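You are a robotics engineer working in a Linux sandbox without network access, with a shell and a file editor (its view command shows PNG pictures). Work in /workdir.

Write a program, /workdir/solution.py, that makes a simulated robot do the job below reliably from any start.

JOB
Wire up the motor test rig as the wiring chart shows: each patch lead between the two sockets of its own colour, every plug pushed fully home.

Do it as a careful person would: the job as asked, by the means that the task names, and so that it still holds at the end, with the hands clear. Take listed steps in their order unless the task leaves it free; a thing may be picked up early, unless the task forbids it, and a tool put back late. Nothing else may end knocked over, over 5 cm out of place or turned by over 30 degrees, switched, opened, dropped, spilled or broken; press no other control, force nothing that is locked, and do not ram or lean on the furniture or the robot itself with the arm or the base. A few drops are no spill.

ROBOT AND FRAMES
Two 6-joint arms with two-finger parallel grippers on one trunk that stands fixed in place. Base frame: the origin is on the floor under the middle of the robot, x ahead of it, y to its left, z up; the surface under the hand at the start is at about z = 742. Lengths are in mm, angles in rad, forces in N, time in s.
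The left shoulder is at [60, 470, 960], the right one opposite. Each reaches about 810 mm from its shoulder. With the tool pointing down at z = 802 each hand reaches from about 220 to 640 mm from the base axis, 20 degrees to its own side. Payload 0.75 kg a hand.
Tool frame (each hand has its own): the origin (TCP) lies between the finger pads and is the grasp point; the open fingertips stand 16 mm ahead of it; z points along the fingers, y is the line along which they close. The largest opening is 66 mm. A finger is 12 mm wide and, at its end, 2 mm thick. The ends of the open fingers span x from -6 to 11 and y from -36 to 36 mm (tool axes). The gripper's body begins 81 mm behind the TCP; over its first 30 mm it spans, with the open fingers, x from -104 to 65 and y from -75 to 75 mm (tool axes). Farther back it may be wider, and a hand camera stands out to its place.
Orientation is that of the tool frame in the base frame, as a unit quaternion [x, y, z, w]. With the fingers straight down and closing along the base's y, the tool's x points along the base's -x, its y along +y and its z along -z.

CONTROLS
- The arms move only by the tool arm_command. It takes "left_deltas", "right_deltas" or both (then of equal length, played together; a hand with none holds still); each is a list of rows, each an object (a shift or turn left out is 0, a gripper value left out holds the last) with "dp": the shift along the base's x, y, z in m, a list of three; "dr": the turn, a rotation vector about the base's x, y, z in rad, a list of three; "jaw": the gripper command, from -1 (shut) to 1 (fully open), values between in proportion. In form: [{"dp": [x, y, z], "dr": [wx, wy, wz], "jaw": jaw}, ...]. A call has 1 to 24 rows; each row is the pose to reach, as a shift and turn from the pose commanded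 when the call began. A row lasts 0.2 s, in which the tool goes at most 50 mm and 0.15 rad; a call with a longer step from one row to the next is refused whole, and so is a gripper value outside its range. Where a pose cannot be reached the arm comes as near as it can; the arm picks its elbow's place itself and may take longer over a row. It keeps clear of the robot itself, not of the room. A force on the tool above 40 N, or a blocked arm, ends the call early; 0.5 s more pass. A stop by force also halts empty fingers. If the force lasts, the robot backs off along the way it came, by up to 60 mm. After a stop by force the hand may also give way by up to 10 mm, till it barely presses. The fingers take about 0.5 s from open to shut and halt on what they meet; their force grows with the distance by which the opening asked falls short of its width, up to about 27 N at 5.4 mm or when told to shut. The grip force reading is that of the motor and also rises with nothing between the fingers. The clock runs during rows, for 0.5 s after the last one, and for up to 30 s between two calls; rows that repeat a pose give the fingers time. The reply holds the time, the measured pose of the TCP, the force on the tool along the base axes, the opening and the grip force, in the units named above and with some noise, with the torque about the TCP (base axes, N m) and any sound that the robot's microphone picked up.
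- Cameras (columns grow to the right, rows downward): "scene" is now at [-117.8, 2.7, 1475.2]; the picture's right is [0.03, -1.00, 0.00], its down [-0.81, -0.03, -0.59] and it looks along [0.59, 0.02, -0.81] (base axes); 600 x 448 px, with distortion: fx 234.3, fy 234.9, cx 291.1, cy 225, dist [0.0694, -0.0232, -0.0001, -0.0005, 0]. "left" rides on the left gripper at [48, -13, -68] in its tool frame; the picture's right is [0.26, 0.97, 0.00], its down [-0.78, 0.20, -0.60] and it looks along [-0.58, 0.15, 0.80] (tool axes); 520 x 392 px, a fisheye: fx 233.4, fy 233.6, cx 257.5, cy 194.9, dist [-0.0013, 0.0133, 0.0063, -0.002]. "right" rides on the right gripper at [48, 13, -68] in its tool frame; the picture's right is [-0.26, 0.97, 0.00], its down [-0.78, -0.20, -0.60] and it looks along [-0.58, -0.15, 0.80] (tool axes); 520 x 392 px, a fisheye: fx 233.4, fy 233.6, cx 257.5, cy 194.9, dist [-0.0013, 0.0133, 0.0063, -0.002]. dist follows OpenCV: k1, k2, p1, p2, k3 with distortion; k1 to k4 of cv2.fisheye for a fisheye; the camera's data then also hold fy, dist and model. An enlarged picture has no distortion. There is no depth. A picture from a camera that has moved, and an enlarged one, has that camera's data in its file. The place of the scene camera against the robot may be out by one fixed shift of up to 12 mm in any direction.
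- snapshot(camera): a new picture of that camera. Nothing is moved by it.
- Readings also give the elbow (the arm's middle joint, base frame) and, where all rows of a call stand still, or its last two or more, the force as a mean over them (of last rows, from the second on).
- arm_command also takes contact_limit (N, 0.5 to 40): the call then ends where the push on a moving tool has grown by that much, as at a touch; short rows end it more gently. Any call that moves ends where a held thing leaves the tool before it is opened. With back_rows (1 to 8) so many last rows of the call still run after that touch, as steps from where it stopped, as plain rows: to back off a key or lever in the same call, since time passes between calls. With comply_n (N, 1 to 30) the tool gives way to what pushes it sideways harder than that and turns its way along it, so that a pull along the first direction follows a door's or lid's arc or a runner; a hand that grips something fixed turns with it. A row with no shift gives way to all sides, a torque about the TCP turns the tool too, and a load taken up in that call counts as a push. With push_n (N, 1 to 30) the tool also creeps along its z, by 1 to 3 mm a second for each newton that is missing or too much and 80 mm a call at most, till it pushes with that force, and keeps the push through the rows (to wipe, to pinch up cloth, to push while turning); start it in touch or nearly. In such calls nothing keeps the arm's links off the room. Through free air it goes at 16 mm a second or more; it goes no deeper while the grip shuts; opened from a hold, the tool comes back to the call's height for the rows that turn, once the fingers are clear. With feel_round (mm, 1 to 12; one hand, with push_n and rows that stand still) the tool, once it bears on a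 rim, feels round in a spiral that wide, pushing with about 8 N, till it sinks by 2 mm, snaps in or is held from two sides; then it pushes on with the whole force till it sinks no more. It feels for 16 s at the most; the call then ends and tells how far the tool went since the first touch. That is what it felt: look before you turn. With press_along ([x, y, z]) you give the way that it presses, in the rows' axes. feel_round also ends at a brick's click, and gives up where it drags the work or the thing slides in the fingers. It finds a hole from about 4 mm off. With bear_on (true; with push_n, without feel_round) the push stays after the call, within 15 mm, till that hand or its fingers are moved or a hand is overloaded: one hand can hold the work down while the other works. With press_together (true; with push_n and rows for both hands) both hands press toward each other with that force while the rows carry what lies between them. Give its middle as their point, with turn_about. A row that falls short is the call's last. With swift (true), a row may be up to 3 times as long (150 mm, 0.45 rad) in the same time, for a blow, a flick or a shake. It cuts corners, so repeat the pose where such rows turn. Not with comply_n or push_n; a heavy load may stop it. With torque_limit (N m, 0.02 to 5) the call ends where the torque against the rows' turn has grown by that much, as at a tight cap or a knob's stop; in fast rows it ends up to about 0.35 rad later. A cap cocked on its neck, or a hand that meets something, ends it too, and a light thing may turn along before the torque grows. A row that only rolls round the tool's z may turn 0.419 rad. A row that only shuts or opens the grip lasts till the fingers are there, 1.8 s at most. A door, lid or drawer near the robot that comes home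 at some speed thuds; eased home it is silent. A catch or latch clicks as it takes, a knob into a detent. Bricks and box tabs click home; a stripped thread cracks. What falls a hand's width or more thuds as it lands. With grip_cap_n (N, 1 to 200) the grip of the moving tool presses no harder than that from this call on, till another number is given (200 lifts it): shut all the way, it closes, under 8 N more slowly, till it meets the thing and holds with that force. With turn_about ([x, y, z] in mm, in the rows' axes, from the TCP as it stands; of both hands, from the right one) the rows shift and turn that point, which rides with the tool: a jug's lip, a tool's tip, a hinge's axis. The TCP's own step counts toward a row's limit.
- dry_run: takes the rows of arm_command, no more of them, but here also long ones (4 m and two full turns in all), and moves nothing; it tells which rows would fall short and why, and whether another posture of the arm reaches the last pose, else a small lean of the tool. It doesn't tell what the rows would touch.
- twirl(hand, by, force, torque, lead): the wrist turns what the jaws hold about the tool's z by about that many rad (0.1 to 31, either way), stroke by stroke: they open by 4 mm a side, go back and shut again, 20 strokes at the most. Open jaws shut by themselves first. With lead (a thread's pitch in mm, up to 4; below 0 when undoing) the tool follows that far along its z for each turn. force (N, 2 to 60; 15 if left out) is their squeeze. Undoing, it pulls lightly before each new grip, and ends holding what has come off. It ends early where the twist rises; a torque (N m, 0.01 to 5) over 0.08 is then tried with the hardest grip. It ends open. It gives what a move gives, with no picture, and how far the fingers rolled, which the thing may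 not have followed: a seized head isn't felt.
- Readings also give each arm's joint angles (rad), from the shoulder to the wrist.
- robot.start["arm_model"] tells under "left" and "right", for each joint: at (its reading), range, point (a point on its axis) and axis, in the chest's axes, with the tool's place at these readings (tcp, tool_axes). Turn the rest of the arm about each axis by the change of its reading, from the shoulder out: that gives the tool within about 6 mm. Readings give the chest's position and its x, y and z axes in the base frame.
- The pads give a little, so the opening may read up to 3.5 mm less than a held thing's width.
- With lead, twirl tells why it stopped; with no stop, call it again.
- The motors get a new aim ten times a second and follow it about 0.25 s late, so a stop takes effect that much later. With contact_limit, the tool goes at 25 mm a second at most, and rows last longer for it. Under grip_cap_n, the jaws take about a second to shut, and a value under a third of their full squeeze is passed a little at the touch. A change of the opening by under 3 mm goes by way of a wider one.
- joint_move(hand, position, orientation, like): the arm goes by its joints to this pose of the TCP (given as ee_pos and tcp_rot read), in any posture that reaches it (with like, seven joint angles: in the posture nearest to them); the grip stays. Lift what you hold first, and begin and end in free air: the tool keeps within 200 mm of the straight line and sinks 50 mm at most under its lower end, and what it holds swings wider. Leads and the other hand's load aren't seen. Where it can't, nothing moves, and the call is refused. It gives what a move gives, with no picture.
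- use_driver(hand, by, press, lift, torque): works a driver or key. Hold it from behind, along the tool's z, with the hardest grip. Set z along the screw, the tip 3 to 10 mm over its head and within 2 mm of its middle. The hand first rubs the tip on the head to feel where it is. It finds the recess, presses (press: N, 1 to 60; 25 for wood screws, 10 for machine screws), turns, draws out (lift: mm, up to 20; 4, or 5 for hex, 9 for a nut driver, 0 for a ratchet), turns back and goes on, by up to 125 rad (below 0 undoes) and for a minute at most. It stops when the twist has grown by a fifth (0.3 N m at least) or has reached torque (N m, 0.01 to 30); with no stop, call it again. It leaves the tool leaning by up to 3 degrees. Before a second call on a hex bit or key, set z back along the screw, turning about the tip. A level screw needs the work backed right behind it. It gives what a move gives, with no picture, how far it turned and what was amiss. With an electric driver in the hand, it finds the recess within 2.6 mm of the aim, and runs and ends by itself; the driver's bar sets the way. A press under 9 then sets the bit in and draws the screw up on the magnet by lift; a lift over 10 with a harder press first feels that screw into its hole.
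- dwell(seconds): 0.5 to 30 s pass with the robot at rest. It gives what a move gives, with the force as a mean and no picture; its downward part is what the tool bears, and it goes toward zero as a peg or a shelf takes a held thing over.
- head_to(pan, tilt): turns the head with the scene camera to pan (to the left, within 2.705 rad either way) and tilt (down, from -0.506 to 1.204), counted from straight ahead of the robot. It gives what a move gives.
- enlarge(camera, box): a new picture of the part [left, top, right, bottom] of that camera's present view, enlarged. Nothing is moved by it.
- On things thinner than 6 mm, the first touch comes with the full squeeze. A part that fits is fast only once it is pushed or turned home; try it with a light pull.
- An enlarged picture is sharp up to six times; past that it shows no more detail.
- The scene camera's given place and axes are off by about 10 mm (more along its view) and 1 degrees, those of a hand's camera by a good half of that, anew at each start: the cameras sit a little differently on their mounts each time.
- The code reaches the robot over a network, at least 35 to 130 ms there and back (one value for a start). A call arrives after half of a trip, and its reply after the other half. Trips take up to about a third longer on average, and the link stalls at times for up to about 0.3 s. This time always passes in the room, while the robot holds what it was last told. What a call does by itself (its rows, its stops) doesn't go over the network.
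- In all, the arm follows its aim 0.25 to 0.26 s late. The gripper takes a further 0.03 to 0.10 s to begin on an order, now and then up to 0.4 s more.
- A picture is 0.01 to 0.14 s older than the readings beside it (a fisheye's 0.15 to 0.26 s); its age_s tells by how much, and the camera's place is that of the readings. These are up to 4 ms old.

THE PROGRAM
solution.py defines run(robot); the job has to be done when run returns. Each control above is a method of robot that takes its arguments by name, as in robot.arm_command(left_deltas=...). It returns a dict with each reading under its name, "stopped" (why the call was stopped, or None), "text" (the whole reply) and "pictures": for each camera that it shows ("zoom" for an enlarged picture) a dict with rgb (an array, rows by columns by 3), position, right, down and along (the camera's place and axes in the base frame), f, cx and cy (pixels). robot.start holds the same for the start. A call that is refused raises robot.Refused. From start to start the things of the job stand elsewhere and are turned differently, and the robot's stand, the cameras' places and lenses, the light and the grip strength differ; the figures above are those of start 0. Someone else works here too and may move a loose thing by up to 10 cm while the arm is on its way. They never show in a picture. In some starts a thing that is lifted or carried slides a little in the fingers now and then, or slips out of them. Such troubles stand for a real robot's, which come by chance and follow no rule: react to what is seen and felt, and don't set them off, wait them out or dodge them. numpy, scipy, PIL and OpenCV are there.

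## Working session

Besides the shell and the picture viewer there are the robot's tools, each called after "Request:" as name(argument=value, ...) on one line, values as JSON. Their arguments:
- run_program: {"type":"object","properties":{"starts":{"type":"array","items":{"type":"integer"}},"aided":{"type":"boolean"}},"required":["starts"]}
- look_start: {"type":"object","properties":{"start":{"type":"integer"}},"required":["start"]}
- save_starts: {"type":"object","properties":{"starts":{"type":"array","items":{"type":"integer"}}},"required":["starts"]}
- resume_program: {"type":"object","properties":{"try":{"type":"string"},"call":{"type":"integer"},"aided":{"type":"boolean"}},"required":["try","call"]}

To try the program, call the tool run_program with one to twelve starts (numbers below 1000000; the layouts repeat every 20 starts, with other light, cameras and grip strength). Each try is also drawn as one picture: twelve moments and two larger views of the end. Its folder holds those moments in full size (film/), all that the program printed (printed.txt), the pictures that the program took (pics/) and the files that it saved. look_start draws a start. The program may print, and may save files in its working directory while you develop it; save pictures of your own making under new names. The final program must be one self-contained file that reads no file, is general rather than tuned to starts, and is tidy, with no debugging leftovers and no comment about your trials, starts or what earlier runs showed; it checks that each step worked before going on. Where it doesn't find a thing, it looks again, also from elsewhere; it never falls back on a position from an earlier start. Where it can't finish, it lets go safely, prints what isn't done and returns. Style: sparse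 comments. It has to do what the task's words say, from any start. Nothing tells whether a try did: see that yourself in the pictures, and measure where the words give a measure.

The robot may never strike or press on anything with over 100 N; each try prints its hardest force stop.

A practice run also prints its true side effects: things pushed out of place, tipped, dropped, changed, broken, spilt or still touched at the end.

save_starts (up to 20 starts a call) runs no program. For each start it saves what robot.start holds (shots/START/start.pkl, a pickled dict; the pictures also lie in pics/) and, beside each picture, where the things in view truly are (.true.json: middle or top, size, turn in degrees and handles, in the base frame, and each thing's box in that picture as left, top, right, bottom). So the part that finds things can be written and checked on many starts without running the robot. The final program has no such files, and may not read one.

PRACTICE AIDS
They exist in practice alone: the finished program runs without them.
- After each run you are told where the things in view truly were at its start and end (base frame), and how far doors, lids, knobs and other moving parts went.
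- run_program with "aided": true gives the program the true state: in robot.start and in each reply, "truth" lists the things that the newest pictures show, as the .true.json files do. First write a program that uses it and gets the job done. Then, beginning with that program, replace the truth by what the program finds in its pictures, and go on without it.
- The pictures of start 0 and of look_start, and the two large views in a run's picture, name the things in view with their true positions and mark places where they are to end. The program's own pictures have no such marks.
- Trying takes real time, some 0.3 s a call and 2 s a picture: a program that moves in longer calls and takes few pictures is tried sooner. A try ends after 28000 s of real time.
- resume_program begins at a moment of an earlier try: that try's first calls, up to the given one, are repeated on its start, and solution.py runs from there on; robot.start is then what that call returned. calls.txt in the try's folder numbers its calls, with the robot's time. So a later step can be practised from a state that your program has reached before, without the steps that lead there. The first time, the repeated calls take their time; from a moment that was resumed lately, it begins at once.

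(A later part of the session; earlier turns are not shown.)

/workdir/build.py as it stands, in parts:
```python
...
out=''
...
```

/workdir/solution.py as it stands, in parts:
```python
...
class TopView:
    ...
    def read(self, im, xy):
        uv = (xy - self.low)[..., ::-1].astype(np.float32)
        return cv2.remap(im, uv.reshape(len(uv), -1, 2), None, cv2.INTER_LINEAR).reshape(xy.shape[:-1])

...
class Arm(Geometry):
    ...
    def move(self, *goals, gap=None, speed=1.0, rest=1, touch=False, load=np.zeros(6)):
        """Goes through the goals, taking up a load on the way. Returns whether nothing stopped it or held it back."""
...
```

```bash
cd /workdir; sed -n 1170,1520p solution.py
```

```text
    def hover(self, arm, grasp):
        above = backed(grasp, 50)
        return arm.move(raised(above, 850), above, gap=OPEN, rest=2)

    def descend(self, arm, grasp, gap, tolerance):
        if not (arm.move(backed(grasp, 15), gap=gap) and arm.settle(backed(grasp, 15), [2.5, tolerance, 4])):
            return False
        down = arm.move(backed(grasp, 3), shifted(grasp, -2 * Z), speed=0.3, touch=True)
        high = arm.pose[2, 3] - grasp[2, 3]
        if down and high > 1.5:
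            arm.move(shifted(grasp, -(2 + high) * Z), speed=0.3, touch=True)
        ease = 0.6 if arm.force[2] > 18 else 0
        return down and arm.move(shifted(arm.pose, ease * Z), touch=True, rest=0)

    def let_go(self, arm, gap):
        arm.grip(gap)
        arm.move(backed(arm.pose, 45), rest=0)

    def release(self, arm):
        """Lowers a held plug to the table, and lets go."""
        if holds_plug(arm):
            arm.move(shifted(arm.pose, (TABLE + 1 - apply(arm.pose, [6, 0, 16])[2]) * Z), speed=0.4, touch=True)
        self.let_go(arm, OPEN)

    def pick(self, arm, colour, plug, tilt):
        """Takes hold of a loose plug. Returns its pose in the tool frame, or None."""
        if not self.hover(arm, grasp_pose(plug, tilt)):
            return None
        view = arm.zoom(np.r_[box_round(plug, (-50, -25, 0), (35, 25, 15)), apply(arm.pose, fingertips(OPEN))], 15)
        arm.mat = mat_colour(view.rgb)
        plug = self.locate(arm, view, colour, plug)
        if plug is None:
            return None
        blocked, shift, left, right = self.aim_fingers(view, colour, plug, arm.mat)
        if blocked > 45 and self.fails[colour] < 7:
            self.stuck[colour] += 1
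            return None
        gap, grasp = 2 * BARREL_R + left + right, grasp_pose(plug @ frame(p=(shift, (left - right) / 2, 0)), tilt)
        if self.bench.clear(grasp, gap, 2) and self.descend(arm, grasp, gap, 0.6 + 0.3 * min(left, right)):
            arm.grip(0)
            held = inverse(frame(grasp[:3, :3], [*arm.pose[:2, 3], grasp[2, 3]])) @ plug
            held[1, 3] = 0
            held = self.draw_out(arm, colour, held) if holds_plug(arm) else None
            if held is not None:
                return held
        self.let_go(arm, gap)
        return None

    def draw_out(self, arm, colour, held):
        """Draws the held plug out from under other leads. Returns how it lies in the fingers; None if a lead came along."""
        out = shifted(arm.pose, 28 * unit(arm.pose[:3, 0] * [1, 1, 0]) + 4 * Z)
        out[0, 3] = min(out[0, 3], self.bench.face - 85)
        if not (arm.move(out, rest=0, touch=True) and holds_plug(arm)):
            return None
        view, held = self.in_hand(arm, colour, held)
        share = overlaid(view, colour, view.tool @ held, arm.mat, arm.fingers(view))
        if share > 0.07 and self.fails[colour] < 9:
            self.stuck[colour] += 1
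            return None
        return held

    def carry(self, arm, goal):
        return arm.move(raised(arm.pose, CARRY_Z), raised(goal, CARRY_Z), goal, rest=2) and holds_plug(arm)

    def in_hand(self, arm, colour, held, also=np.zeros((0, 3))):
        """Takes a picture of the held plug and of other points. Returns it, and how the plug lies in the fingers."""
        view = arm.zoom(np.r_[box_round(arm.pose @ held, (-34, -7, -7), (30, 7, 7)), also], 8)
        fits, mat = [], arm.mat * (0.55 if colour == 'white' else 1)
        for x, z, pitch in SLIPS:
            guess = view.tool @ held @ frame(rot(Y * pitch), (x, 0, z))
            fits.append(fit_plug(view, colour, guess, [2.5, 0.3, 1.5, 0.08, 0.008], mat, arm.fingers(view)))
            if fits[-1].share > 0.85:
                break
        pose, share, _ = min(fits, key=lambda f: f.misfit)
        seen = inverse(view.tool) @ pose
        return view, seen if share > 0.5 else held

    def push_home(self, arm, home, tip):
        """Pushes harder as long as the pin goes on into the socket, till it snaps home. Returns its depth."""
        def depth():
            return PIN + (apply(arm.pose, tip) - apply(home, tip))[0]

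        def press(force, beyond, rest):
            goal = shifted(home, max(min(depth() + beyond - PIN, 0), depth() - PIN) * X)
            free = arm.move(goal, load=force * np.r_[X, np.cross(home[:3, :3] @ tip, X)], touch=True, rest=rest)
            return free
        arm.snapped = False
        for force, least in ((11, min(depth() + 2.5, 7)), (16, 8), (21, 8), (26, 8)):
            if not (press(force, 2, 3) and least < depth() < PIN + 2.5 and holds_plug(arm)) or arm.snapped:
                break
        press(2, 0, 1)
        return depth()

    def enter(self, arm, home):
        """Brings the pin to the mouth of the socket, slowly enough for the joints to follow evenly."""
        def at(depth):
            return shifted(home, (depth - PIN) * X)
        if not (arm.move(at(-26), at(-12), speed=0.25) and arm.move(at(-4.5), speed=0.2)):
            return False
        return arm.move(at(-1.5), at(3), speed=0.3, touch=True)

    def plug_in(self, arm, k, held):
        """Carries the held plug to its socket and pushes it in. Returns whether it is in."""
        bench, colour, socket = self.bench, SOCKETS[k][0], self.bench.S[k]
        for attempt, change in enumerate(SEARCH):
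            cost, seat = self.seat_pose(arm, k, held)
            if cost == np.inf:
                return False
            # Stand back and a little aside, so that the camera sees both the plug and the socket.
            look = shifted(seat, -48 * X) @ inverse(held) @ frame(p=0.9 * (arm.mount[1, 3] + arm.x[22]) * Y)
            if not (arm.move(look, rest=2) and holds_plug(arm) if attempt else self.carry(arm, look)):
                return False
            before = held
            view, held = self.in_hand(arm, colour, held, box_round(frame(p=socket), (0, -14, -14), (0, 14, 14)))
            hidden = [corners for corners, _ in arm.fingers(view, 48)] + plug_bodies(view.tool @ held)
            found = find_socket(view, bench.S[k], 6, hidden, 0.62)
            if found is not None:
                socket = found
                arm.saw(view, [found], [bench.S[k]])
            if np.linalg.norm(difference(held, before)[3:]) > 0.15 or self.seat_cost(arm, k, seat @ inverse(held)) == np.inf:
                continue
            dy, dz = AIM + change * (2 if found is None else 1)
            home, tip = shifted(seat, socket - bench.S[k] + [0, dy * arm.side, dz]) @ inverse(held), apply(held, PIN_END * X)
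            entered = self.enter(arm, home)
            depth = self.push_home(arm, home, tip) if entered else 0
            if depth > 7 and not arm.snapped and holds_plug(arm):
                # It may have slid in the fingers instead of going in.
                held = self.in_hand(arm, colour, held)[1]
                depth = (apply(arm.pose @ held, PIN_END * X) - socket)[0]
            if arm.snapped or depth > 7:
                self.let_go(arm, LET_GO)
                bench.filled.add(k)
                if arm.snapped:
                    bench.note_push(k)
                return True
            arm.move(shifted(home, -(PIN + 14) * X), speed=0.5, touch=True, rest=0)
            if not (entered and holds_plug(arm)):
                break
        return False

    def put_down(self, arm, k, tilt, tangle=None):
        """Lays the held plug in a free place from which it can be taken to its socket, or else far from a tangle."""
        bench, colour = self.bench, SOCKETS[k][0]
        spots = [lying(x, y, yaw) for x, y, yaw in product((330, 365, 400), bench.middle + np.arange(-440, 441, 20), (0, 0.7, -0.7))
                 if bench.top.on_table((x, y), 55)]
        spots = [s for s in spots if all(np.linalg.norm(apply(s, TAIL_END * X) - a) < 0.8 * CABLE for a in bench.anchors(colour))]
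        spots.sort(key=lambda s: bench.crowding(colour, s) + (0 if tangle is None else abs(np.linalg.norm(s[:3, 3] - tangle) - 540) / 20))
        spots = [s for s in spots if self.reach_cost(arm, s, tilt) < np.inf]
        spot = next((s for s in spots[:40] if tangle is None and self.ways(s, k)[0].cost < 10), spots[0] if spots else None)
        if spot is not None:
            self.carry(arm, shifted(grasp_pose(spot, tilt), 15 * Z))
        self.release(arm)

    def fetch(self, way):
        arm, colour = way.arm, SOCKETS[way.k][0]
        arm.snapped = False
        held = self.pick(arm, colour, way.plug, way.tilt)
        if held is None:
            self.bench.missed.append((colour, way.plug[:3, 3]))
            return False
        done = self.plug_in(arm, way.k, held)
        if not done and holds_plug(arm):
            self.put_down(arm, way.k, way.tilt)
            self.stuck[colour] -= way.cost > 10
        elif not done:
            self.let_go(arm, OPEN)
        arm.learn()
        return done

    def plan_tug(self, colour, plug, need):
        """The best pull on a plug's cable that an arm can make. The greater the need, the worse it may be."""
        bench, takes = self.bench, {}
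        limit = bench.crowding(colour, plug) - 0.5 + min(max(need - 1, 0), 1.5)
        best = bench.crowding(colour, plug) - 0.7 + need, None
        for cost, pose, pull, rest in sorted(bench.pulls(colour, plug), key=lambda o: o[0])[:400]:
            if cost > best[0]:
                break
            if bench.crowding(colour, rest) > limit:
                continue
            if id(pose) not in takes:
                takes[id(pose)] = [(facing, *take) for facing in (pose, pose @ frame(rot(Z * np.pi))) for take in self.takes(facing)]
            for facing, dear, arm, tilt in sorted(takes[id(pose)], key=lambda t: t[1]):
                if self.reach_cost(arm, shifted(facing, pull), tilt) < np.inf:
                    direct = any(w.cost < 10 for k in bench.empty(colour) for w in self.ways(rest, k))
                    best = min(best, (cost + dear / 2 + 2 * (not direct), (arm, facing, tilt, pull)), key=lambda o: o[0])
                    break
        return best[1]

    def tug(self, colour, plug, need):
        """Draws a plug into the open by its cable. Returns whether there was a way to try it."""
        plan = self.plan_tug(colour, plug, need)
        if plan is None:
            return False
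        arm, place, tilt, pull = plan
        grasp = grasp_pose(place @ frame(p=3 * X), tilt)
        self.bench.missed.append((colour, place[:3, 3]))
        if self.hover(arm, grasp):
            if self.descend(arm, grasp, 16, 2):
                arm.grip(0)
                for part in np.linspace(0, pull, int(np.linalg.norm(pull) / 20) + 2):
                    if not (0.6 < arm.gap < 4.5 and arm.move(shifted(grasp, part + 6 * Z), rest=0, touch=True)):
                        break
            self.let_go(arm, 16)
        return True

    def make_room(self, colour):
        """Draws back a loose plug over which this lead is going to hang. Returns whether there was one."""
        bench = self.bench
        plugs = [(c, p) for c in COLOURS for p in bench.loose[c]
                 if c != colour and p[0, 3] > bench.face - 135 and bench.drapes(p)[colour] > 0.5]
        for other, plug in sorted(plugs, key=lambda o: o[1][0, 3]):
            self.moves[other] += 1
            if self.moves[other] < 4 and self.tug(other, plug, 0):
                return True
        return False

    def take_seated(self, k, out):
        """Takes hold of a plug in its socket. Returns the arm, its lean and the plug's pose in the tool frame, or None."""
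        plug = frame(p=self.bench.S[k] - (BARREL_END + out) * X)
        options = [(cost + dear, arm, tilt, seat, held) for tilt, dear in TILTS.items() for held in [inverse(grasp_pose(plug, tilt)) @ plug]
                   for arm in self.arms for cost, seat in [self.seat_pose(arm, k, held)]]
        cost, arm, tilt, seat, held = min(options, key=lambda o: o[0])
        grasp = shifted(seat @ inverse(held), -out * X)
        if cost < np.inf and self.hover(arm, grasp):
            if self.descend(arm, shifted(grasp, 0.5 * Z), LET_GO, 1):
                arm.grip(0)
                if holds_plug(arm):
                    return arm, tilt, held
            self.let_go(arm, LET_GO)
        return None

    def unplug(self, k, out, tangle=None):
        arm, tilt, _ = self.take_seated(k, out) or [None] * 3
        if arm is None:
            return
        if arm.move(shifted(arm.pose, -(PIN + 25) * X), speed=0.2, touch=True) and holds_plug(arm):
            self.bench.note_empty(k)
            self.put_down(arm, k, tilt, tangle)
        else:
            self.bench.pushed.discard(k)
            self.let_go(arm, LET_GO)

    def push_again(self, k):
        """Pushes a plug in its socket home. One that stays well out is laid down for a fresh start."""
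        self.pushes[k] += 1
        out = (self.bench.stands[k] or [3])[-1]
        if self.pushes[k] == 3 and k in self.bench.pushed and out > 1.8:
            return self.unplug(k, out)
        arm, _, held = self.take_seated(k, out) or [None] * 3
        if arm is not None:
            self.push_home(arm, shifted(arm.pose, out * X), apply(held, PIN_END * X))
            self.bench.note_push(k)
            self.let_go(arm, LET_GO)

    def haul(self, colour, way):
        """Draws a whole lead out of a tangle by one plug, away from the other."""
        bench = self.bench
        self.hauls[colour] += 1
        seated = [k for k in sockets_of(colour) if k in bench.filled]
        other = next((p for p in bench.loose[colour] if seated or p is not way.plug), bench.guess_plug(colour))
        if seated:
            self.unplug(seated[0], 0, other[:3, 3])
        elif self.pick(way.arm, colour, way.plug, way.tilt) is not None:
            self.put_down(way.arm, way.k, way.tilt, other[:3, 3])

    def search(self, colour):
        """Looks for a lead's loose plugs with a hand camera, where its cable was last seen."""
        bench = self.bench
        x, y, _ = bench.guess_plug(colour)[:3, 3]
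        pose = frame(attitude(0, 0), (np.clip(x - 40, 260, bench.face - 110), np.clip(y, bench.middle - 400, bench.middle + 400), 900))
        arm = min(self.arms, key=lambda a: a.strain(pose))
        if arm.strain(pose) < np.inf and arm.move(pose, gap=66, rest=2):
            found = bench.find_plugs(colour, TopView([arm.snapshot()], (x - 120, y - 120), (x + 120, y + 120)))
            bench.loose[colour] = found or bench.loose[colour]
        self.park()

    def secure(self, limit):
        """Pushes home one of the plugs that stand out by more than the limit. Returns whether there was one."""
        proud = [k for k in sorted(self.bench.filled) if self.pushes[k] < 5 and self.bench.proud(k) > limit + min(self.pushes[k], 2) / 8]
        if proud:
            self.push_again(proud[0])
        return bool(proud)

    def step(self):
        """Does the next thing that is needed. Returns False when there is none, or none that can be done."""
        bench = self.bench
        if self.secure(4):
            return True
        order = bench.order([c for c in COLOURS if self.fails[c] >= 4])
        for colour in (c for c in order if self.fails[c] < 14):
            if self.make_room(colour):
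                return True
            if not bench.loose[colour]:
                self.search(colour)
            way = self.best_way(colour)
            self.fails[colour] += 1
            fails, plugs = self.fails[colour], bench.loose[colour]
            if fails > 10 and self.hauls[colour] < 3 and (way or bench.anchors(colour)):
                self.haul(colour, way)
                self.fails[colour], self.stuck[colour] = 4, 0
                return True
            if way is None:
                plugs, need = (plugs or [bench.guess_plug(colour)])[::(-1) ** fails], fails + 3
            elif self.stuck[colour] > 1:
                plugs, need = [way.plug], fails + 1
            else:
                plugs, need = [p for p in plugs if fails % 4 and bench.overhung(colour, p)], 1
            if any(self.tug(colour, plug, need) for plug in plugs):
                self.stuck[colour] = 0
                return True
            if way is not None:
                self.stuck[colour] += 1
                if self.fetch(way):
                    self.fails[colour] = self.stuck[colour] = 0
                return True
        return self.secure(0.75) or any(self.fails[c] < 14 for c in order)

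    def work(self):
        """Returns what is left undone."""
        self.park()
        if not self.bench.survey():
            return ['everything: the rig was not found']
        self.arms = [arm for arm in self.arms if self.calibrate(arm)]
        if not self.arms:
            return ['everything: neither hand camera showed the fingertips and the sockets']
        self.bench.look()
        for _ in range(110):
            if not self.step():
                break
            self.park()
            self.bench.look()
        return ([f'the {c} lead is not plugged in' for c in COLOURS if self.bench.empty(c)]
                + [f'a {SOCKETS[k][0]} plug may not be fully home' for k in self.bench.filled if self.bench.proud(k) > 1])


def run(robot):
    job = Job(robot)
    try:
        undone = job.work()
    except robot.Refused as refusal:
        undone = [f'the rest of the wiring: {refusal}']
        with suppress(robot.Refused):
            for arm in job.arms:
                arm.start_afresh()
                job.release(arm)
            job.park()
    print('Not done: ' + '; '.join(undone) if undone else 'All nine leads are plugged in.')
```

```bash
cd /workdir; cat build.py; grep -n -A6 "def press" dev/p*.py
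```

```text
import sys,glob
final='final' in sys.argv
out=''
for f in sorted(glob.glob('/workdir/dev/p[0-9]_*.py')):
    s=open(f).read()
    if '#--\n' in s: s=s.split('#--\n',1)[1]
    out+=s
if final: out=''.join(l for l in out.splitlines(True) if not l.rstrip().endswith('#dbg'))
open('/workdir/solution.py','w').write(out)
compile(out,'solution.py','exec'); print(len(out.splitlines()),'lines')
dev/p6_job.py:263:        def press(force, beyond, rest):
dev/p6_job.py-264-            goal = shifted(home, max(min(depth() + beyond - PIN, 0), depth() - PIN) * X)
dev/p6_job.py-265-            free = arm.move(goal, load=force * np.r_[X, np.cross(home[:3, :3] @ tip, X)], touch=True, rest=rest)
dev/p6_job.py-266-            log('  press', force, '0', PIN * X + apply(arm.pose, tip) - apply(home, tip), np.degrees(difference(arm.pose, home)[3:]), arm.force, 'SNAP' * arm.snapped)  #dbg
dev/p6_job.py-267-            return free
dev/p6_job.py-268-        arm.snapped = False
dev/p6_job.py-269-        for force, least in ((11, min(depth() + 2.5, 7)), (16, 8), (21, 8), (26, 8)):
```

```bash
cd /workdir; python3 - <<'E'
p='dev/p6_job.py'; L=open(p).read().splitlines(True)
i=[n for n,l in enumerate(L) if 'free = arm.move(goal, load=force' in l][0]
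L[i]=L[i].replace('free = arm.move','return arm.move'); del L[i+1:i+3]
open(p,'w').write(''.join(L))
s=open('build.py').read()
s=s.replace("    out+=s\n","    out=(out.rstrip('\\n')+'\\n\\n\\n' if out else '')+s.lstrip('\\n')\n")
open('build.py','w').write(s)
E
cp solution.py /tmp/before.py; python3 build.py final; diff /tmp/before.py solution.py
python3 - <<'E'
import ast,re,collections
s=open('/workdir/solution.py').read(); t=ast.parse(s)
names=collections.Counter(re.findall(r'[A-Za-z_]\w*',s))
d=set()
for n in ast.walk(t):
    if isinstance(n,(ast.FunctionDef,ast.ClassDef)): d.add(n.name)
    if isinstance(n,ast.Name) and isinstance(n.ctx,ast.Store): d.add(n.id)
    if isinstance(n,ast.Attribute) and isinstance(n.ctx,ast.Store): d.add(n.attr)
    if isinstance(n,ast.alias): d.add(n.asname or n.name)
print([x for x in d if names[x]<2])
import builtins
loads={n.id for n in ast.walk(t) if isinstance(n,ast.Name) and isinstance(n.ctx,ast.Load)}
args={n.arg for n in ast.walk(t) if isinstance(n,ast.arg)}
print('undefined',loads-d-args-set(dir(builtins))-{'refusal'})
E
cp solution.py dev/old/final_037.py
```

```text
1518 lines
441a442
> 
1009a1011
> 
1255,1256c1257
<             free = arm.move(goal, load=force * np.r_[X, np.cross(home[:3, :3] @ tip, X)], touch=True, rest=rest)
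<             return free
---
>             return arm.move(goal, load=force * np.r_[X, np.cross(home[:3, :3] @ tip, X)], touch=True, rest=rest)
['run']
undefined set()
```

Request:
run_program(starts=[150,151,152,153,154,155,156,157,158,159,160,161])

```text
start 150: the program ran to its end; ended at 1094 s after 623 calls; force stops 0; side effects: none; picture: runs/037_start150/film.png
truly, at the start (base frame, mm): red patch lead middle [344.0, 176.0, 744.0]; red plug middle [456.0, 201.0, 748.0], turned -88.0 degrees; red plug middle [457.0, 159.0, 748.0], turned -88.0 degrees; black patch lead middle [464.0, 397.0, 744.0]; black plug middle [572.0, 433.0, 748.0], turned -82.0 degrees; black plug middle [578.0, 391.0, 748.0], turned -82.0 degrees; yellow patch lead middle [353.0, -4.0, 744.0]; yellow plug middle [459.0, 36.0, 748.0], turned -80.0 degrees; yellow plug middle [467.0, -5.0, 748.0], turned -80.0 degrees; green patch lead middle [281.0, 339.0, 744.0]; green plug middle [392.0, 310.0, 748.0], turned -115.0 degrees; green plug middle [374.0, 272.0, 748.0], turned -115.0 degrees; white patch lead middle [355.0, 113.0, 744.0]; white plug middle [470.0, 116.0, 748.0], turned -99.0 degrees; white plug middle [463.0, 75.0, 748.0], turned -99.0 degrees; blue patch lead middle [322.0, -182.0, 744.0]
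truly, at the end (base frame, mm): red patch lead middle [412.0, 220.0, 762.0]; red plug middle [508.0, 320.0, 784.0], turned -90.0 degrees; red plug middle [508.0, 120.0, 784.0], turned -90.0 degrees; black patch lead middle [432.0, 183.0, 776.0]; black plug middle [508.0, 290.0, 784.0], turned -90.0 degrees; black plug middle [508.0, 90.0, 784.0], turned -91.0 degrees; yellow patch lead middle [408.0, 114.0, 764.0]; yellow plug middle [508.0, 205.0, 784.0], turned -90.0 degrees; yellow plug middle [508.0, 60.0, 784.0], turned -90.0 degrees; green patch lead middle [422.0, 133.0, 773.0]; green plug middle [508.0, 30.0, 784.0], turned -91.0 degrees; green plug middle [508.0, 235.0, 784.0], turned -90.0 degrees; white patch lead middle [406.0, 93.0, 766.0]; white plug middle [508.0, 175.0, 784.0], turned -90.0 degrees; white plug middle [508.0, 0.0, 784.0], turned -91.0 degrees; blue patch lead middle [403.0, -118.0, 764.0]
All nine leads are plugged in.

start 151: the program ran to its end; ended at 848 s after 502 calls; force stops 0; side effects: none; picture: runs/037_start151/film.png
truly, at the start (base frame, mm): red patch lead middle [301.0, 225.0, 744.0]; red plug middle [415.0, 211.0, 748.0], turned -108.0 degrees; red plug middle [402.0, 171.0, 748.0], turned -108.0 degrees; black patch lead middle [284.0, 435.0, 744.0]; black plug middle [397.0, 420.0, 748.0], turned -108.0 degrees; black plug middle [384.0, 380.0, 748.0], turned -108.0 degrees; yellow patch lead middle [319.0, 26.0, 744.0]; yellow plug middle [430.0, 53.0, 748.0], turned -87.0 degrees; yellow plug middle [433.0, 11.0, 748.0], turned -87.0 degrees; green patch lead middle [325.0, 315.0, 744.0]; green plug middle [439.0, 306.0, 748.0], turned -105.0 degrees; green plug middle [428.0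, 265.0, 748.0], turned -105.0 degrees; white patch lead middle [331.0, 107.0, 744.0]; white plug middle [443.0, 128.0, 748.0], turned -90.0 degrees; white plug middle [443.0, 86.0, 748.0], turned -90.0 degrees; blue patch lead middle [312.0, -144.0, 744.0]
truly, at the end (base frame, mm): red patch lead middle [410.0, 221.0, 765.0]; red plug middle [508.0, 320.0, 784.0], turned -90.0 degrees; red plug middle [508.0, 120.0, 784.0], turned -90.0 degrees; black patch lead middle [429.0, 191.0, 768.0]; black plug middle [508.0, 91.0, 784.0], turned -91.0 degrees; black plug middle [508.0, 290.0, 784.0], turned -90.0 degrees; yellow patch lead middle [402.0, 135.0, 766.0]; yellow plug middle [508.0, 205.0, 784.0], turned -90.0 degrees; yellow plug middle [508.0, 61.0, 784.0], turned -91.0 degrees; green patch lead middle [428.0, 133.0, 768.0]; green plug middle [508.0, 31.0, 784.0], turned -91.0 degrees; green plug middle [508.0, 235.0, 784.0], turned -90.0 degrees; white patch lead middle [406.0, 89.0, 764.0]; white plug middle [508.0, 175.0, 784.0], turned -90.0 degrees; white plug middle [508.0, 1.0, 784.0], turned -91.0 degrees; blue patch lead middle [403.0, -118.0, 764.0]
All nine leads are plugged in.

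start 152: the program ran to its end; ended at 1088 s after 646 calls; force stops 0; side effects: none; picture: runs/037_start152/film.png
truly, at the start (base frame, mm): red patch lead middle [363.0, 201.0, 744.0]; red plug middle [475.0, 223.0, 748.0], turned -90.0 degrees; red plug middle [475.0, 180.0, 748.0], turned -90.0 degrees; black patch lead middle [408.0, 462.0, 744.0]; black plug middle [521.0, 449.0, 748.0], turned -107.0 degrees; black plug middle [509.0, 409.0, 748.0], turned -107.0 degrees; yellow patch lead middle [341.0, 0.0, 744.0]; yellow plug middle [449.0, 38.0, 748.0], turned -81.0 degrees; yellow plug middle [455.0, -3.0, 748.0], turned -81.0 degrees; green patch lead middle [362.0, 347.0, 744.0]; green plug middle [476.0, 354.0, 748.0], turned -97.0 degrees; green plug middle [471.0, 312.0, 748.0], turned -97.0 degrees; white patch lead middle [303.0, 66.0, 744.0]; white plug middle [405.0, 120.0, 748.0], turned -73.0 degrees; white plug middle [417.0, 79.0, 748.0], turned -73.0 degrees; blue patch lead middle [279.0, -130.0, 746.0]
truly, at the end (base frame, mm): red patch lead middle [411.0, 220.0, 763.0]; red plug middle [508.0, 320.0, 784.0], turned -90.0 degrees; red plug middle [508.0, 120.0, 784.0], turned -90.0 degrees; black patch lead middle [427.0, 190.0, 767.0]; black plug middle [508.0, 90.0, 784.0], turned -91.0 degrees; black plug middle [508.0, 290.0, 784.0], turned -90.0 degrees; yellow patch lead middle [404.0, 135.0, 763.0]; yellow plug middle [508.0, 205.0, 784.0], turned -90.0 degrees; yellow plug middle [508.0, 60.0, 784.0], turned -91.0 degrees; green patch lead middle [439.0, 127.0, 773.0]; green plug middle [508.0, 235.0, 784.0], turned -90.0 degrees; green plug middle [508.0, 30.0, 784.0], turned -91.0 degrees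; white patch lead middle [405.0, 90.0, 771.0]; white plug middle [508.0, 175.0, 784.0], turned -91.0 degrees; white plug middle [508.0, 0.0, 784.0], turned -91.0 degrees; blue patch lead middle [404.0, -124.0, 763.0]
All nine leads are plugged in.

start 153: the program ran to its end; ended at 946 s after 568 calls; force stops 0; side effects: none; picture: runs/037_start153/film.png
truly, at the start (base frame, mm): red patch lead middle [274.0, 81.0, 744.0]; red plug middle [385.0, 108.0, 748.0], turned -87.0 degrees; red plug middle [387.0, 67.0, 748.0], turned -87.0 degrees; black patch lead middle [322.0, 296.0, 744.0]; black plug middle [435.0, 283.0, 748.0], turned -107.0 degrees; black plug middle [423.0, 243.0, 748.0], turned -107.0 degrees; yellow patch lead middle [300.0, -66.0, 744.0]; yellow plug middle [412.0, -43.0, 748.0], turned -89.0 degrees; yellow plug middle [412.0, -85.0, 748.0], turned -89.0 degrees; green patch lead middle [360.0, 191.0, 744.0]; green plug middle [474.0, 197.0, 748.0], turned -98.0 degrees; green plug middle [468.0, 155.0, 748.0], turned -98.0 degrees; white patch lead middle [352.0, 36.0, 744.0]; white plug middle [463.0, 62.0, 748.0], turned -87.0 degrees; white plug middle [465.0, 20.0, 748.0], turned -87.0 degrees; blue patch lead middle [349.0, -257.0, 744.0]
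truly, at the end (base frame, mm): red patch lead middle [410.0, 121.0, 764.0]; red plug middle [508.0, 220.0, 784.0], turned -90.0 degrees; red plug middle [508.0, 20.0, 784.0], turned -91.0 degrees; black patch lead middle [427.0, 90.0, 768.0]; black plug middle [508.0, -10.0, 784.0], turned -91.0 degrees; black plug middle [508.0, 190.0, 784.0], turned -90.0 degrees; yellow patch lead middle [416.0, 35.0, 770.0]; yellow plug middle [508.0, -40.0, 784.0], turned -90.0 degrees; yellow plug middle [508.0, 105.0, 784.0], turned -90.0 degrees; green patch lead middle [428.0, 33.0, 766.0]; green plug middle [508.0, -70.0, 784.0], turned -91.0 degrees; green plug middle [508.0, 135.0, 784.0], turned -90.0 degrees; white patch lead middle [407.0, -12.0, 763.0]; white plug middle [508.0, 75.0, 784.0], turned -90.0 degrees; white plug middle [508.0, -100.0, 784.0], turned -90.0 degrees; blue patch lead middle [404.0, -217.0, 763.0]
All nine leads are plugged in.

start 154: the program ran to its end; ended at 925 s after 566 calls; force stops 0; side effects: none; picture: runs/037_start154/film.png
truly, at the start (base frame, mm): red patch lead middle [299.0, 111.0, 744.0]; red plug middle [413.0, 112.0, 748.0], turned -101.0 degrees; red plug middle [405.0, 70.0, 748.0], turned -101.0 degrees; black patch lead middle [366.0, 302.0, 744.0]; black plug middle [473.0, 342.0, 748.0], turned -80.0 degrees; black plug middle [480.0, 300.0, 748.0], turned -80.0 degrees; yellow patch lead middle [317.0, -130.0, 744.0]; yellow plug middle [410.0, -64.0, 748.0], turned -65.0 degrees; yellow plug middle [428.0, -103.0, 748.0], turned -65.0 degrees; green patch lead middle [319.0, 218.0, 744.0]; green plug middle [434.0, 222.0, 748.0], turned -99.0 degrees; green plug middle [427.0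, 181.0, 748.0], turned -99.0 degrees; white patch lead middle [279.0, -2.0, 744.0]; white plug middle [390.0, 28.0, 748.0], turned -85.0 degrees; white plug middle [393.0, -14.0, 748.0], turned -85.0 degrees; blue patch lead middle [354.0, -264.0, 744.0]
truly, at the end (base frame, mm): red patch lead middle [411.0, 120.0, 763.0]; red plug middle [508.0, 220.0, 784.0], turned -90.0 degrees; red plug middle [508.0, 20.0, 784.0], turned -90.0 degrees; black patch lead middle [427.0, 90.0, 766.0]; black plug middle [508.0, -10.0, 784.0], turned -91.0 degrees; black plug middle [508.0, 190.0, 784.0], turned -90.0 degrees; yellow patch lead middle [414.0, 31.0, 772.0]; yellow plug middle [508.0, -40.0, 784.0], turned -90.0 degrees; yellow plug middle [508.0, 105.0, 784.0], turned -90.0 degrees; green patch lead middle [425.0, 35.0, 770.0]; green plug middle [508.0, -70.0, 784.0], turned -91.0 degrees; green plug middle [508.0, 135.0, 784.0], turned -90.0 degrees; white patch lead middle [407.0, -12.0, 763.0]; white plug middle [508.0, 75.0, 784.0], turned -90.0 degrees; white plug middle [508.0, -100.0, 784.0], turned -90.0 degrees; blue patch lead middle [403.0, -218.0, 763.0]
All nine leads are plugged in.

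start 155: the program ran to its end; ended at 917 s after 522 calls; force stops 1, the hardest at 40 N; side effects: none; picture: runs/037_start155/film.png
truly, at the start (base frame, mm): red patch lead middle [294.0, 128.0, 745.0]; red plug middle [412.0, 110.0, 748.0], turned -113.0 degrees; red plug middle [381.0, 51.0, 748.0], turned -116.0 degrees; black patch lead middle [282.0, 291.0, 745.0]; black plug middle [397.0, 312.0, 748.0], turned -86.0 degrees; black plug middle [391.0, 289.0, 748.0], turned -80.0 degrees; yellow patch lead middle [307.0, -64.0, 744.0]; yellow plug middle [421.0, -56.0, 748.0], turned -97.0 degrees; yellow plug middle [416.0, -98.0, 748.0], turned -97.0 degrees; green patch lead middle [339.0, 239.0, 744.0]; green plug middle [452.0, 222.0, 748.0], turned -107.0 degrees; green plug middle [438.0, 182.0, 748.0], turned -110.0 degrees; white patch lead middle [350.0, 71.0, 744.0]; white plug middle [460.0, 72.0, 748.0], turned -109.0 degrees; white plug middle [459.0, 25.0, 748.0], turned -102.0 degrees; blue patch lead middle [278.0, -226.0, 744.0]
truly, at the end (base frame, mm): red patch lead middle [410.0, 121.0, 765.0]; red plug middle [508.0, 220.0, 784.0], turned -90.0 degrees; red plug middle [508.0, 20.0, 784.0], turned -91.0 degrees; black patch lead middle [428.0, 90.0, 768.0]; black plug middle [508.0, -10.0, 784.0], turned -91.0 degrees; black plug middle [508.0, 190.0, 784.0], turned -90.0 degrees; yellow patch lead middle [403.0, 33.0, 766.0]; yellow plug middle [508.0, 105.0, 784.0], turned -90.0 degrees; yellow plug middle [508.0, -40.0, 784.0], turned -89.0 degrees; green patch lead middle [429.0, 33.0, 767.0]; green plug middle [508.0, -70.0, 784.0], turned -91.0 degrees; green plug middle [508.0, 135.0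, 784.0], turned -90.0 degrees; white patch lead middle [406.0, -12.0, 764.0]; white plug middle [508.0, 75.0, 784.0], turned -90.0 degrees; white plug middle [508.0, -100.0, 784.0], turned -91.0 degrees; blue patch lead middle [403.0, -216.0, 765.0]
All nine leads are plugged in.

start 156: the program ran to its end; ended at 918 s after 537 calls; force stops 0; side effects: none; picture: runs/037_start156/film.png
truly, at the start (base frame, mm): red patch lead middle [320.0, 186.0, 744.0]; red plug middle [429.0, 223.0, 748.0], turned -81.0 degrees; red plug middle [434.0, 182.0, 748.0], turned -85.0 degrees; black patch lead middle [377.0, 483.0, 744.0]; black plug middle [484.0, 442.0, 748.0], turned -121.0 degrees; black plug middle [462.0, 406.0, 748.0], turned -121.0 degrees; yellow patch lead middle [284.0, -2.0, 744.0]; yellow plug middle [395.0, 24.0, 748.0], turned -87.0 degrees; yellow plug middle [397.0, -18.0, 748.0], turned -87.0 degrees; green patch lead middle [354.0, 257.0, 744.0]; green plug middle [448.0, 321.0, 748.0], turned -66.0 degrees; green plug middle [465.0, 282.0, 748.0], turned -66.0 degrees; white patch lead middle [305.0, 122.0, 744.0]; white plug middle [414.0, 123.0, 748.0], turned -100.0 degrees; white plug middle [417.0, 84.0, 748.0], turned -105.0 degrees; blue patch lead middle [266.0, -147.0, 744.0]
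truly, at the end (base frame, mm): red patch lead middle [410.0, 220.0, 765.0]; red plug middle [508.0, 320.0, 784.0], turned -90.0 degrees; red plug middle [508.0, 120.0, 784.0], turned -90.0 degrees; black patch lead middle [426.0, 190.0, 768.0]; black plug middle [508.0, 90.0, 784.0], turned -91.0 degrees; black plug middle [508.0, 290.0, 784.0], turned -90.0 degrees; yellow patch lead middle [402.0, 134.0, 766.0]; yellow plug middle [508.0, 205.0, 784.0], turned -90.0 degrees; yellow plug middle [508.0, 60.0, 784.0], turned -91.0 degrees; green patch lead middle [429.0, 133.0, 768.0]; green plug middle [508.0, 30.0, 784.0], turned -91.0 degrees; green plug middle [508.0, 235.0, 784.0], turned -90.0 degrees; white patch lead middle [406.0, 88.0, 764.0]; white plug middle [508.0, 175.0, 784.0], turned -90.0 degrees; white plug middle [508.0, 0.0, 784.0], turned -91.0 degrees; blue patch lead middle [404.0, -116.0, 764.0]
All nine leads are plugged in.

start 157: the program ran to its end; ended at 886 s after 529 calls; force stops 0; side effects: none; picture: runs/037_start157/film.png
truly, at the start (base frame, mm): red patch lead middle [264.0, 68.0, 744.0]; red plug middle [372.0, 105.0, 748.0], turned -81.0 degrees; red plug middle [379.0, 64.0, 748.0], turned -81.0 degrees; black patch lead middle [340.0, 354.0, 744.0]; black plug middle [446.0, 312.0, 748.0], turned -122.0 degrees; black plug middle [424.0, 276.0, 748.0], turned -122.0 degrees; yellow patch lead middle [287.0, -92.0, 744.0]; yellow plug middle [400.0, -73.0, 748.0], turned -91.0 degrees; yellow plug middle [399.0, -115.0, 748.0], turned -91.0 degrees; green patch lead middle [282.0, 189.0, 744.0]; green plug middle [395.0, 205.0, 748.0], turned -93.0 degrees; green plug middle [393.0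, 163.0, 748.0], turned -93.0 degrees; white patch lead middle [278.0, -11.0, 744.0]; white plug middle [391.0, 5.0, 748.0], turned -93.0 degrees; white plug middle [389.0, -37.0, 748.0], turned -93.0 degrees; blue patch lead middle [341.0, -232.0, 744.0]
truly, at the end (base frame, mm): red patch lead middle [411.0, 120.0, 765.0]; red plug middle [508.0, 220.0, 784.0], turned -90.0 degrees; red plug middle [508.0, 20.0, 784.0], turned -90.0 degrees; black patch lead middle [410.0, 92.0, 766.0]; black plug middle [508.0, 190.0, 784.0], turned -90.0 degrees; black plug middle [508.0, -9.0, 784.0], turned -91.0 degrees; yellow patch lead middle [415.0, 34.0, 771.0]; yellow plug middle [508.0, -40.0, 784.0], turned -90.0 degrees; yellow plug middle [508.0, 105.0, 784.0], turned -90.0 degrees; green patch lead middle [430.0, 33.0, 768.0]; green plug middle [508.0, -69.0, 784.0], turned -91.0 degrees; green plug middle [508.0, 135.0, 784.0], turned -90.0 degrees; white patch lead middle [407.0, -12.0, 764.0]; white plug middle [508.0, 75.0, 784.0], turned -90.0 degrees; white plug middle [508.0, -100.0, 784.0], turned -90.0 degrees; blue patch lead middle [405.0, -229.0, 764.0]
All nine leads are plugged in.

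start 158: the program ran to its end; ended at 1162 s after 662 calls; force stops 0; side effects: none; picture: runs/037_start158/film.png
truly, at the start (base frame, mm): red patch lead middle [332.0, 164.0, 744.0]; red plug middle [446.0, 165.0, 748.0], turned -100.0 degrees; red plug middle [439.0, 124.0, 748.0], turned -100.0 degrees; black patch lead middle [254.0, 262.0, 744.0]; black plug middle [352.0, 321.0, 748.0], turned -69.0 degrees; black plug middle [367.0, 282.0, 748.0], turned -69.0 degrees; yellow patch lead middle [320.0, -17.0, 744.0]; yellow plug middle [434.0, -16.0, 748.0], turned -100.0 degrees; yellow plug middle [426.0, -58.0, 748.0], turned -100.0 degrees; green patch lead middle [356.0, 254.0, 748.0]; green plug middle [470.0, 255.0, 748.0], turned -102.0 degrees; green plug middle [461.0, 214.0, 748.0], turned -102.0 degrees; white patch lead middle [344.0, 41.0, 744.0]; white plug middle [456.0, 60.0, 748.0], turned -91.0 degrees; white plug middle [456.0, 18.0, 748.0], turned -91.0 degrees; blue patch lead middle [320.0, -217.0, 744.0]
truly, at the end (base frame, mm): red patch lead middle [411.0, 170.0, 763.0]; red plug middle [508.0, 270.0, 784.0], turned -90.0 degrees; red plug middle [508.0, 70.0, 784.0], turned -90.0 degrees; black patch lead middle [424.0, 141.0, 772.0]; black plug middle [508.0, 40.0, 784.0], turned -91.0 degrees; black plug middle [508.0, 240.0, 784.0], turned -90.0 degrees; yellow patch lead middle [404.0, 76.0, 764.0]; yellow plug middle [508.0, 155.0, 784.0], turned -90.0 degrees; yellow plug middle [508.0, 10.0, 784.0], turned -91.0 degrees; green patch lead middle [421.0, 88.0, 781.0]; green plug middle [508.0, -19.0, 784.0], turned -91.0 degrees; green plug middle [508.0, 185.0, 784.0], turned -90.0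 degrees; white patch lead middle [404.0, 45.0, 782.0]; white plug middle [508.0, 125.0, 784.0], turned -91.0 degrees; white plug middle [508.0, -50.0, 784.0], turned -90.0 degrees; blue patch lead middle [404.0, -167.0, 763.0]
All nine leads are plugged in.

start 159: the program ran to its end; ended at 998 s after 606 calls; force stops 0; side effects: none; picture: runs/037_start159/film.png
truly, at the start (base frame, mm): red patch lead middle [315.0, 173.0, 744.0]; red plug middle [430.0, 173.0, 748.0], turned -101.0 degrees; red plug middle [422.0, 131.0, 748.0], turned -101.0 degrees; black patch lead middle [441.0, 352.0, 744.0]; black plug middle [554.0, 373.0, 748.0], turned -90.0 degrees; black plug middle [553.0, 331.0, 748.0], turned -90.0 degrees; yellow patch lead middle [292.0, -21.0, 744.0]; yellow plug middle [403.0, 5.0, 748.0], turned -88.0 degrees; yellow plug middle [405.0, -37.0, 748.0], turned -88.0 degrees; green patch lead middle [347.0, 244.0, 744.0]; green plug middle [449.0, 296.0, 748.0], turned -74.0 degrees; green plug middle [461.0, 256.0, 748.0], turned -74.0 degrees; white patch lead middle [323.0, 71.0, 744.0]; white plug middle [437.0, 80.0, 748.0], turned -96.0 degrees; white plug middle [433.0, 38.0, 748.0], turned -96.0 degrees; blue patch lead middle [324.0, -233.0, 745.0]
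truly, at the end (base frame, mm): red patch lead middle [411.0, 170.0, 763.0]; red plug middle [508.0, 270.0, 784.0], turned -90.0 degrees; red plug middle [508.0, 70.0, 784.0], turned -90.0 degrees; black patch lead middle [434.0, 132.0, 771.0]; black plug middle [508.0, 240.0, 784.0], turned -90.0 degrees; black plug middle [508.0, 40.0, 784.0], turned -91.0 degrees; yellow patch lead middle [402.0, 83.0, 767.0]; yellow plug middle [508.0, 155.0, 784.0], turned -90.0 degrees; yellow plug middle [508.0, 10.0, 784.0], turned -91.0 degrees; green patch lead middle [414.0, 90.0, 772.0]; green plug middle [508.0, -20.0, 784.0], turned -91.0 degrees; green plug middle [508.0, 185.0, 784.0], turned -90.0 degrees; white patch lead middle [407.0, 38.0, 763.0]; white plug middle [508.0, 125.0, 784.0], turned -90.0 degrees; white plug middle [508.0, -50.0, 784.0], turned -91.0 degrees; blue patch lead middle [411.0, -187.0, 761.0]
All nine leads are plugged in.

start 160: the program ran to its end; ended at 926 s after 545 calls; force stops 0; side effects: none; picture: runs/037_start160/film.png
truly, at the start (base frame, mm): red patch lead middle [354.0, 150.0, 746.0]; red plug middle [465.0, 140.0, 748.0], turned -100.0 degrees; red plug middle [463.0, 117.0, 748.0], turned -102.0 degrees; black patch lead middle [308.0, 363.0, 744.0]; black plug middle [423.0, 370.0, 748.0], turned -97.0 degrees; black plug middle [417.0, 328.0, 748.0], turned -97.0 degrees; yellow patch lead middle [313.0, -54.0, 744.0]; yellow plug middle [422.0, -19.0, 748.0], turned -83.0 degrees; yellow plug middle [427.0, -61.0, 748.0], turned -83.0 degrees; green patch lead middle [333.0, 207.0, 745.0]; green plug middle [444.0, 245.0, 748.0], turned -80.0 degrees; green plug middle [441.0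, 212.0, 748.0], turned -75.0 degrees; white patch lead middle [342.0, 52.0, 744.0]; white plug middle [456.0, 67.0, 748.0], turned -93.0 degrees; white plug middle [453.0, 25.0, 748.0], turned -93.0 degrees; blue patch lead middle [361.0, -247.0, 748.0]
truly, at the end (base frame, mm): red patch lead middle [411.0, 163.0, 763.0]; red plug middle [508.0, 270.0, 784.0], turned -90.0 degrees; red plug middle [508.0, 70.0, 784.0], turned -90.0 degrees; black patch lead middle [428.0, 139.0, 768.0]; black plug middle [508.0, 40.0, 784.0], turned -91.0 degrees; black plug middle [508.0, 240.0, 784.0], turned -90.0 degrees; yellow patch lead middle [403.0, 86.0, 767.0]; yellow plug middle [508.0, 155.0, 784.0], turned -91.0 degrees; yellow plug middle [508.0, 10.0, 784.0], turned -91.0 degrees; green patch lead middle [437.0, 79.0, 772.0]; green plug middle [508.0, 185.0, 784.0], turned -90.0 degrees; green plug middle [508.0, -20.0, 784.0], turned -91.0 degrees; white patch lead middle [407.0, 36.0, 763.0]; white plug middle [508.0, 125.0, 784.0], turned -90.0 degrees; white plug middle [508.0, -50.0, 784.0], turned -91.0 degrees; blue patch lead middle [405.0, -182.0, 767.0]
All nine leads are plugged in.

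start 161: the program ran to its end; ended at 874 s after 516 calls; force stops 0; side effects: none; picture: runs/037_start161/film.png
truly, at the start (base frame, mm): red patch lead middle [336.0, 20.0, 744.0]; red plug middle [445.0, 53.0, 748.0], turned -84.0 degrees; red plug middle [450.0, 11.0, 748.0], turned -84.0 degrees; black patch lead middle [355.0, 227.0, 744.0]; black plug middle [454.0, 284.0, 748.0], turned -71.0 degrees; black plug middle [467.0, 244.0, 748.0], turned -71.0 degrees; yellow patch lead middle [298.0, -123.0, 744.0]; yellow plug middle [411.0, -113.0, 748.0], turned -96.0 degrees; yellow plug middle [407.0, -155.0, 748.0], turned -96.0 degrees; green patch lead middle [277.0, 162.0, 744.0]; green plug middle [390.0, 145.0, 748.0], turned -104.0 degrees; green plug middle [382.0, 133.0, 748.0], turned -97.0 degrees; white patch lead middle [324.0, -57.0, 744.0]; white plug middle [435.0, -29.0, 748.0], turned -87.0 degrees; white plug middle [438.0, -71.0, 748.0], turned -87.0 degrees; blue patch lead middle [309.0, -293.0, 744.0]
truly, at the end (base frame, mm): red patch lead middle [411.0, 70.0, 763.0]; red plug middle [508.0, 170.0, 784.0], turned -90.0 degrees; red plug middle [508.0, -30.0, 784.0], turned -91.0 degrees; black patch lead middle [472.0, 9.0, 778.0]; black plug middle [508.0, -60.0, 784.0], turned -90.0 degrees; black plug middle [508.0, 140.0, 784.0], turned -90.0 degrees; yellow patch lead middle [418.0, -18.0, 766.0]; yellow plug middle [508.0, -90.0, 784.0], turned -90.0 degrees; yellow plug middle [508.0, 55.0, 784.0], turned -89.0 degrees; green patch lead middle [423.0, -17.0, 775.0]; green plug middle [508.0, -120.0, 784.0], turned -90.0 degrees; green plug middle [508.0, 85.0, 784.0], turned -90.0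 degrees; white patch lead middle [406.0, -61.0, 765.0]; white plug middle [508.0, 25.0, 784.0], turned -89.0 degrees; white plug middle [508.0, -150.0, 784.0], turned -90.0 degrees; blue patch lead middle [403.0, -267.0, 764.0]
All nine leads are plugged in.
```

```bash
cd /workdir; python3 dev/g7.py 037_start{150,151,152,153,154,155} && cp view/b.png view/b1.png; python3 dev/g7.py 037_start{156,157,158,159,160,161} && cp view/b.png view/b2.png; ls runs/037_start155; grep -n -i -E "stop|force" runs/037_start155/calls.txt | head; grep -c -i thud runs/037_start*/calls.txt
```

```text
calls.txt
film
film.png
pics
printed.txt
solution.py
runs/037_start150/calls.txt:0
runs/037_start151/calls.txt:0
runs/037_start152/calls.txt:0
runs/037_start153/calls.txt:0
runs/037_start154/calls.txt:0
runs/037_start155/calls.txt:0
runs/037_start156/calls.txt:0
runs/037_start157/calls.txt:0
runs/037_start158/calls.txt:0
runs/037_start159/calls.txt:0
runs/037_start160/calls.txt:0
runs/037_start161/calls.txt:0
```

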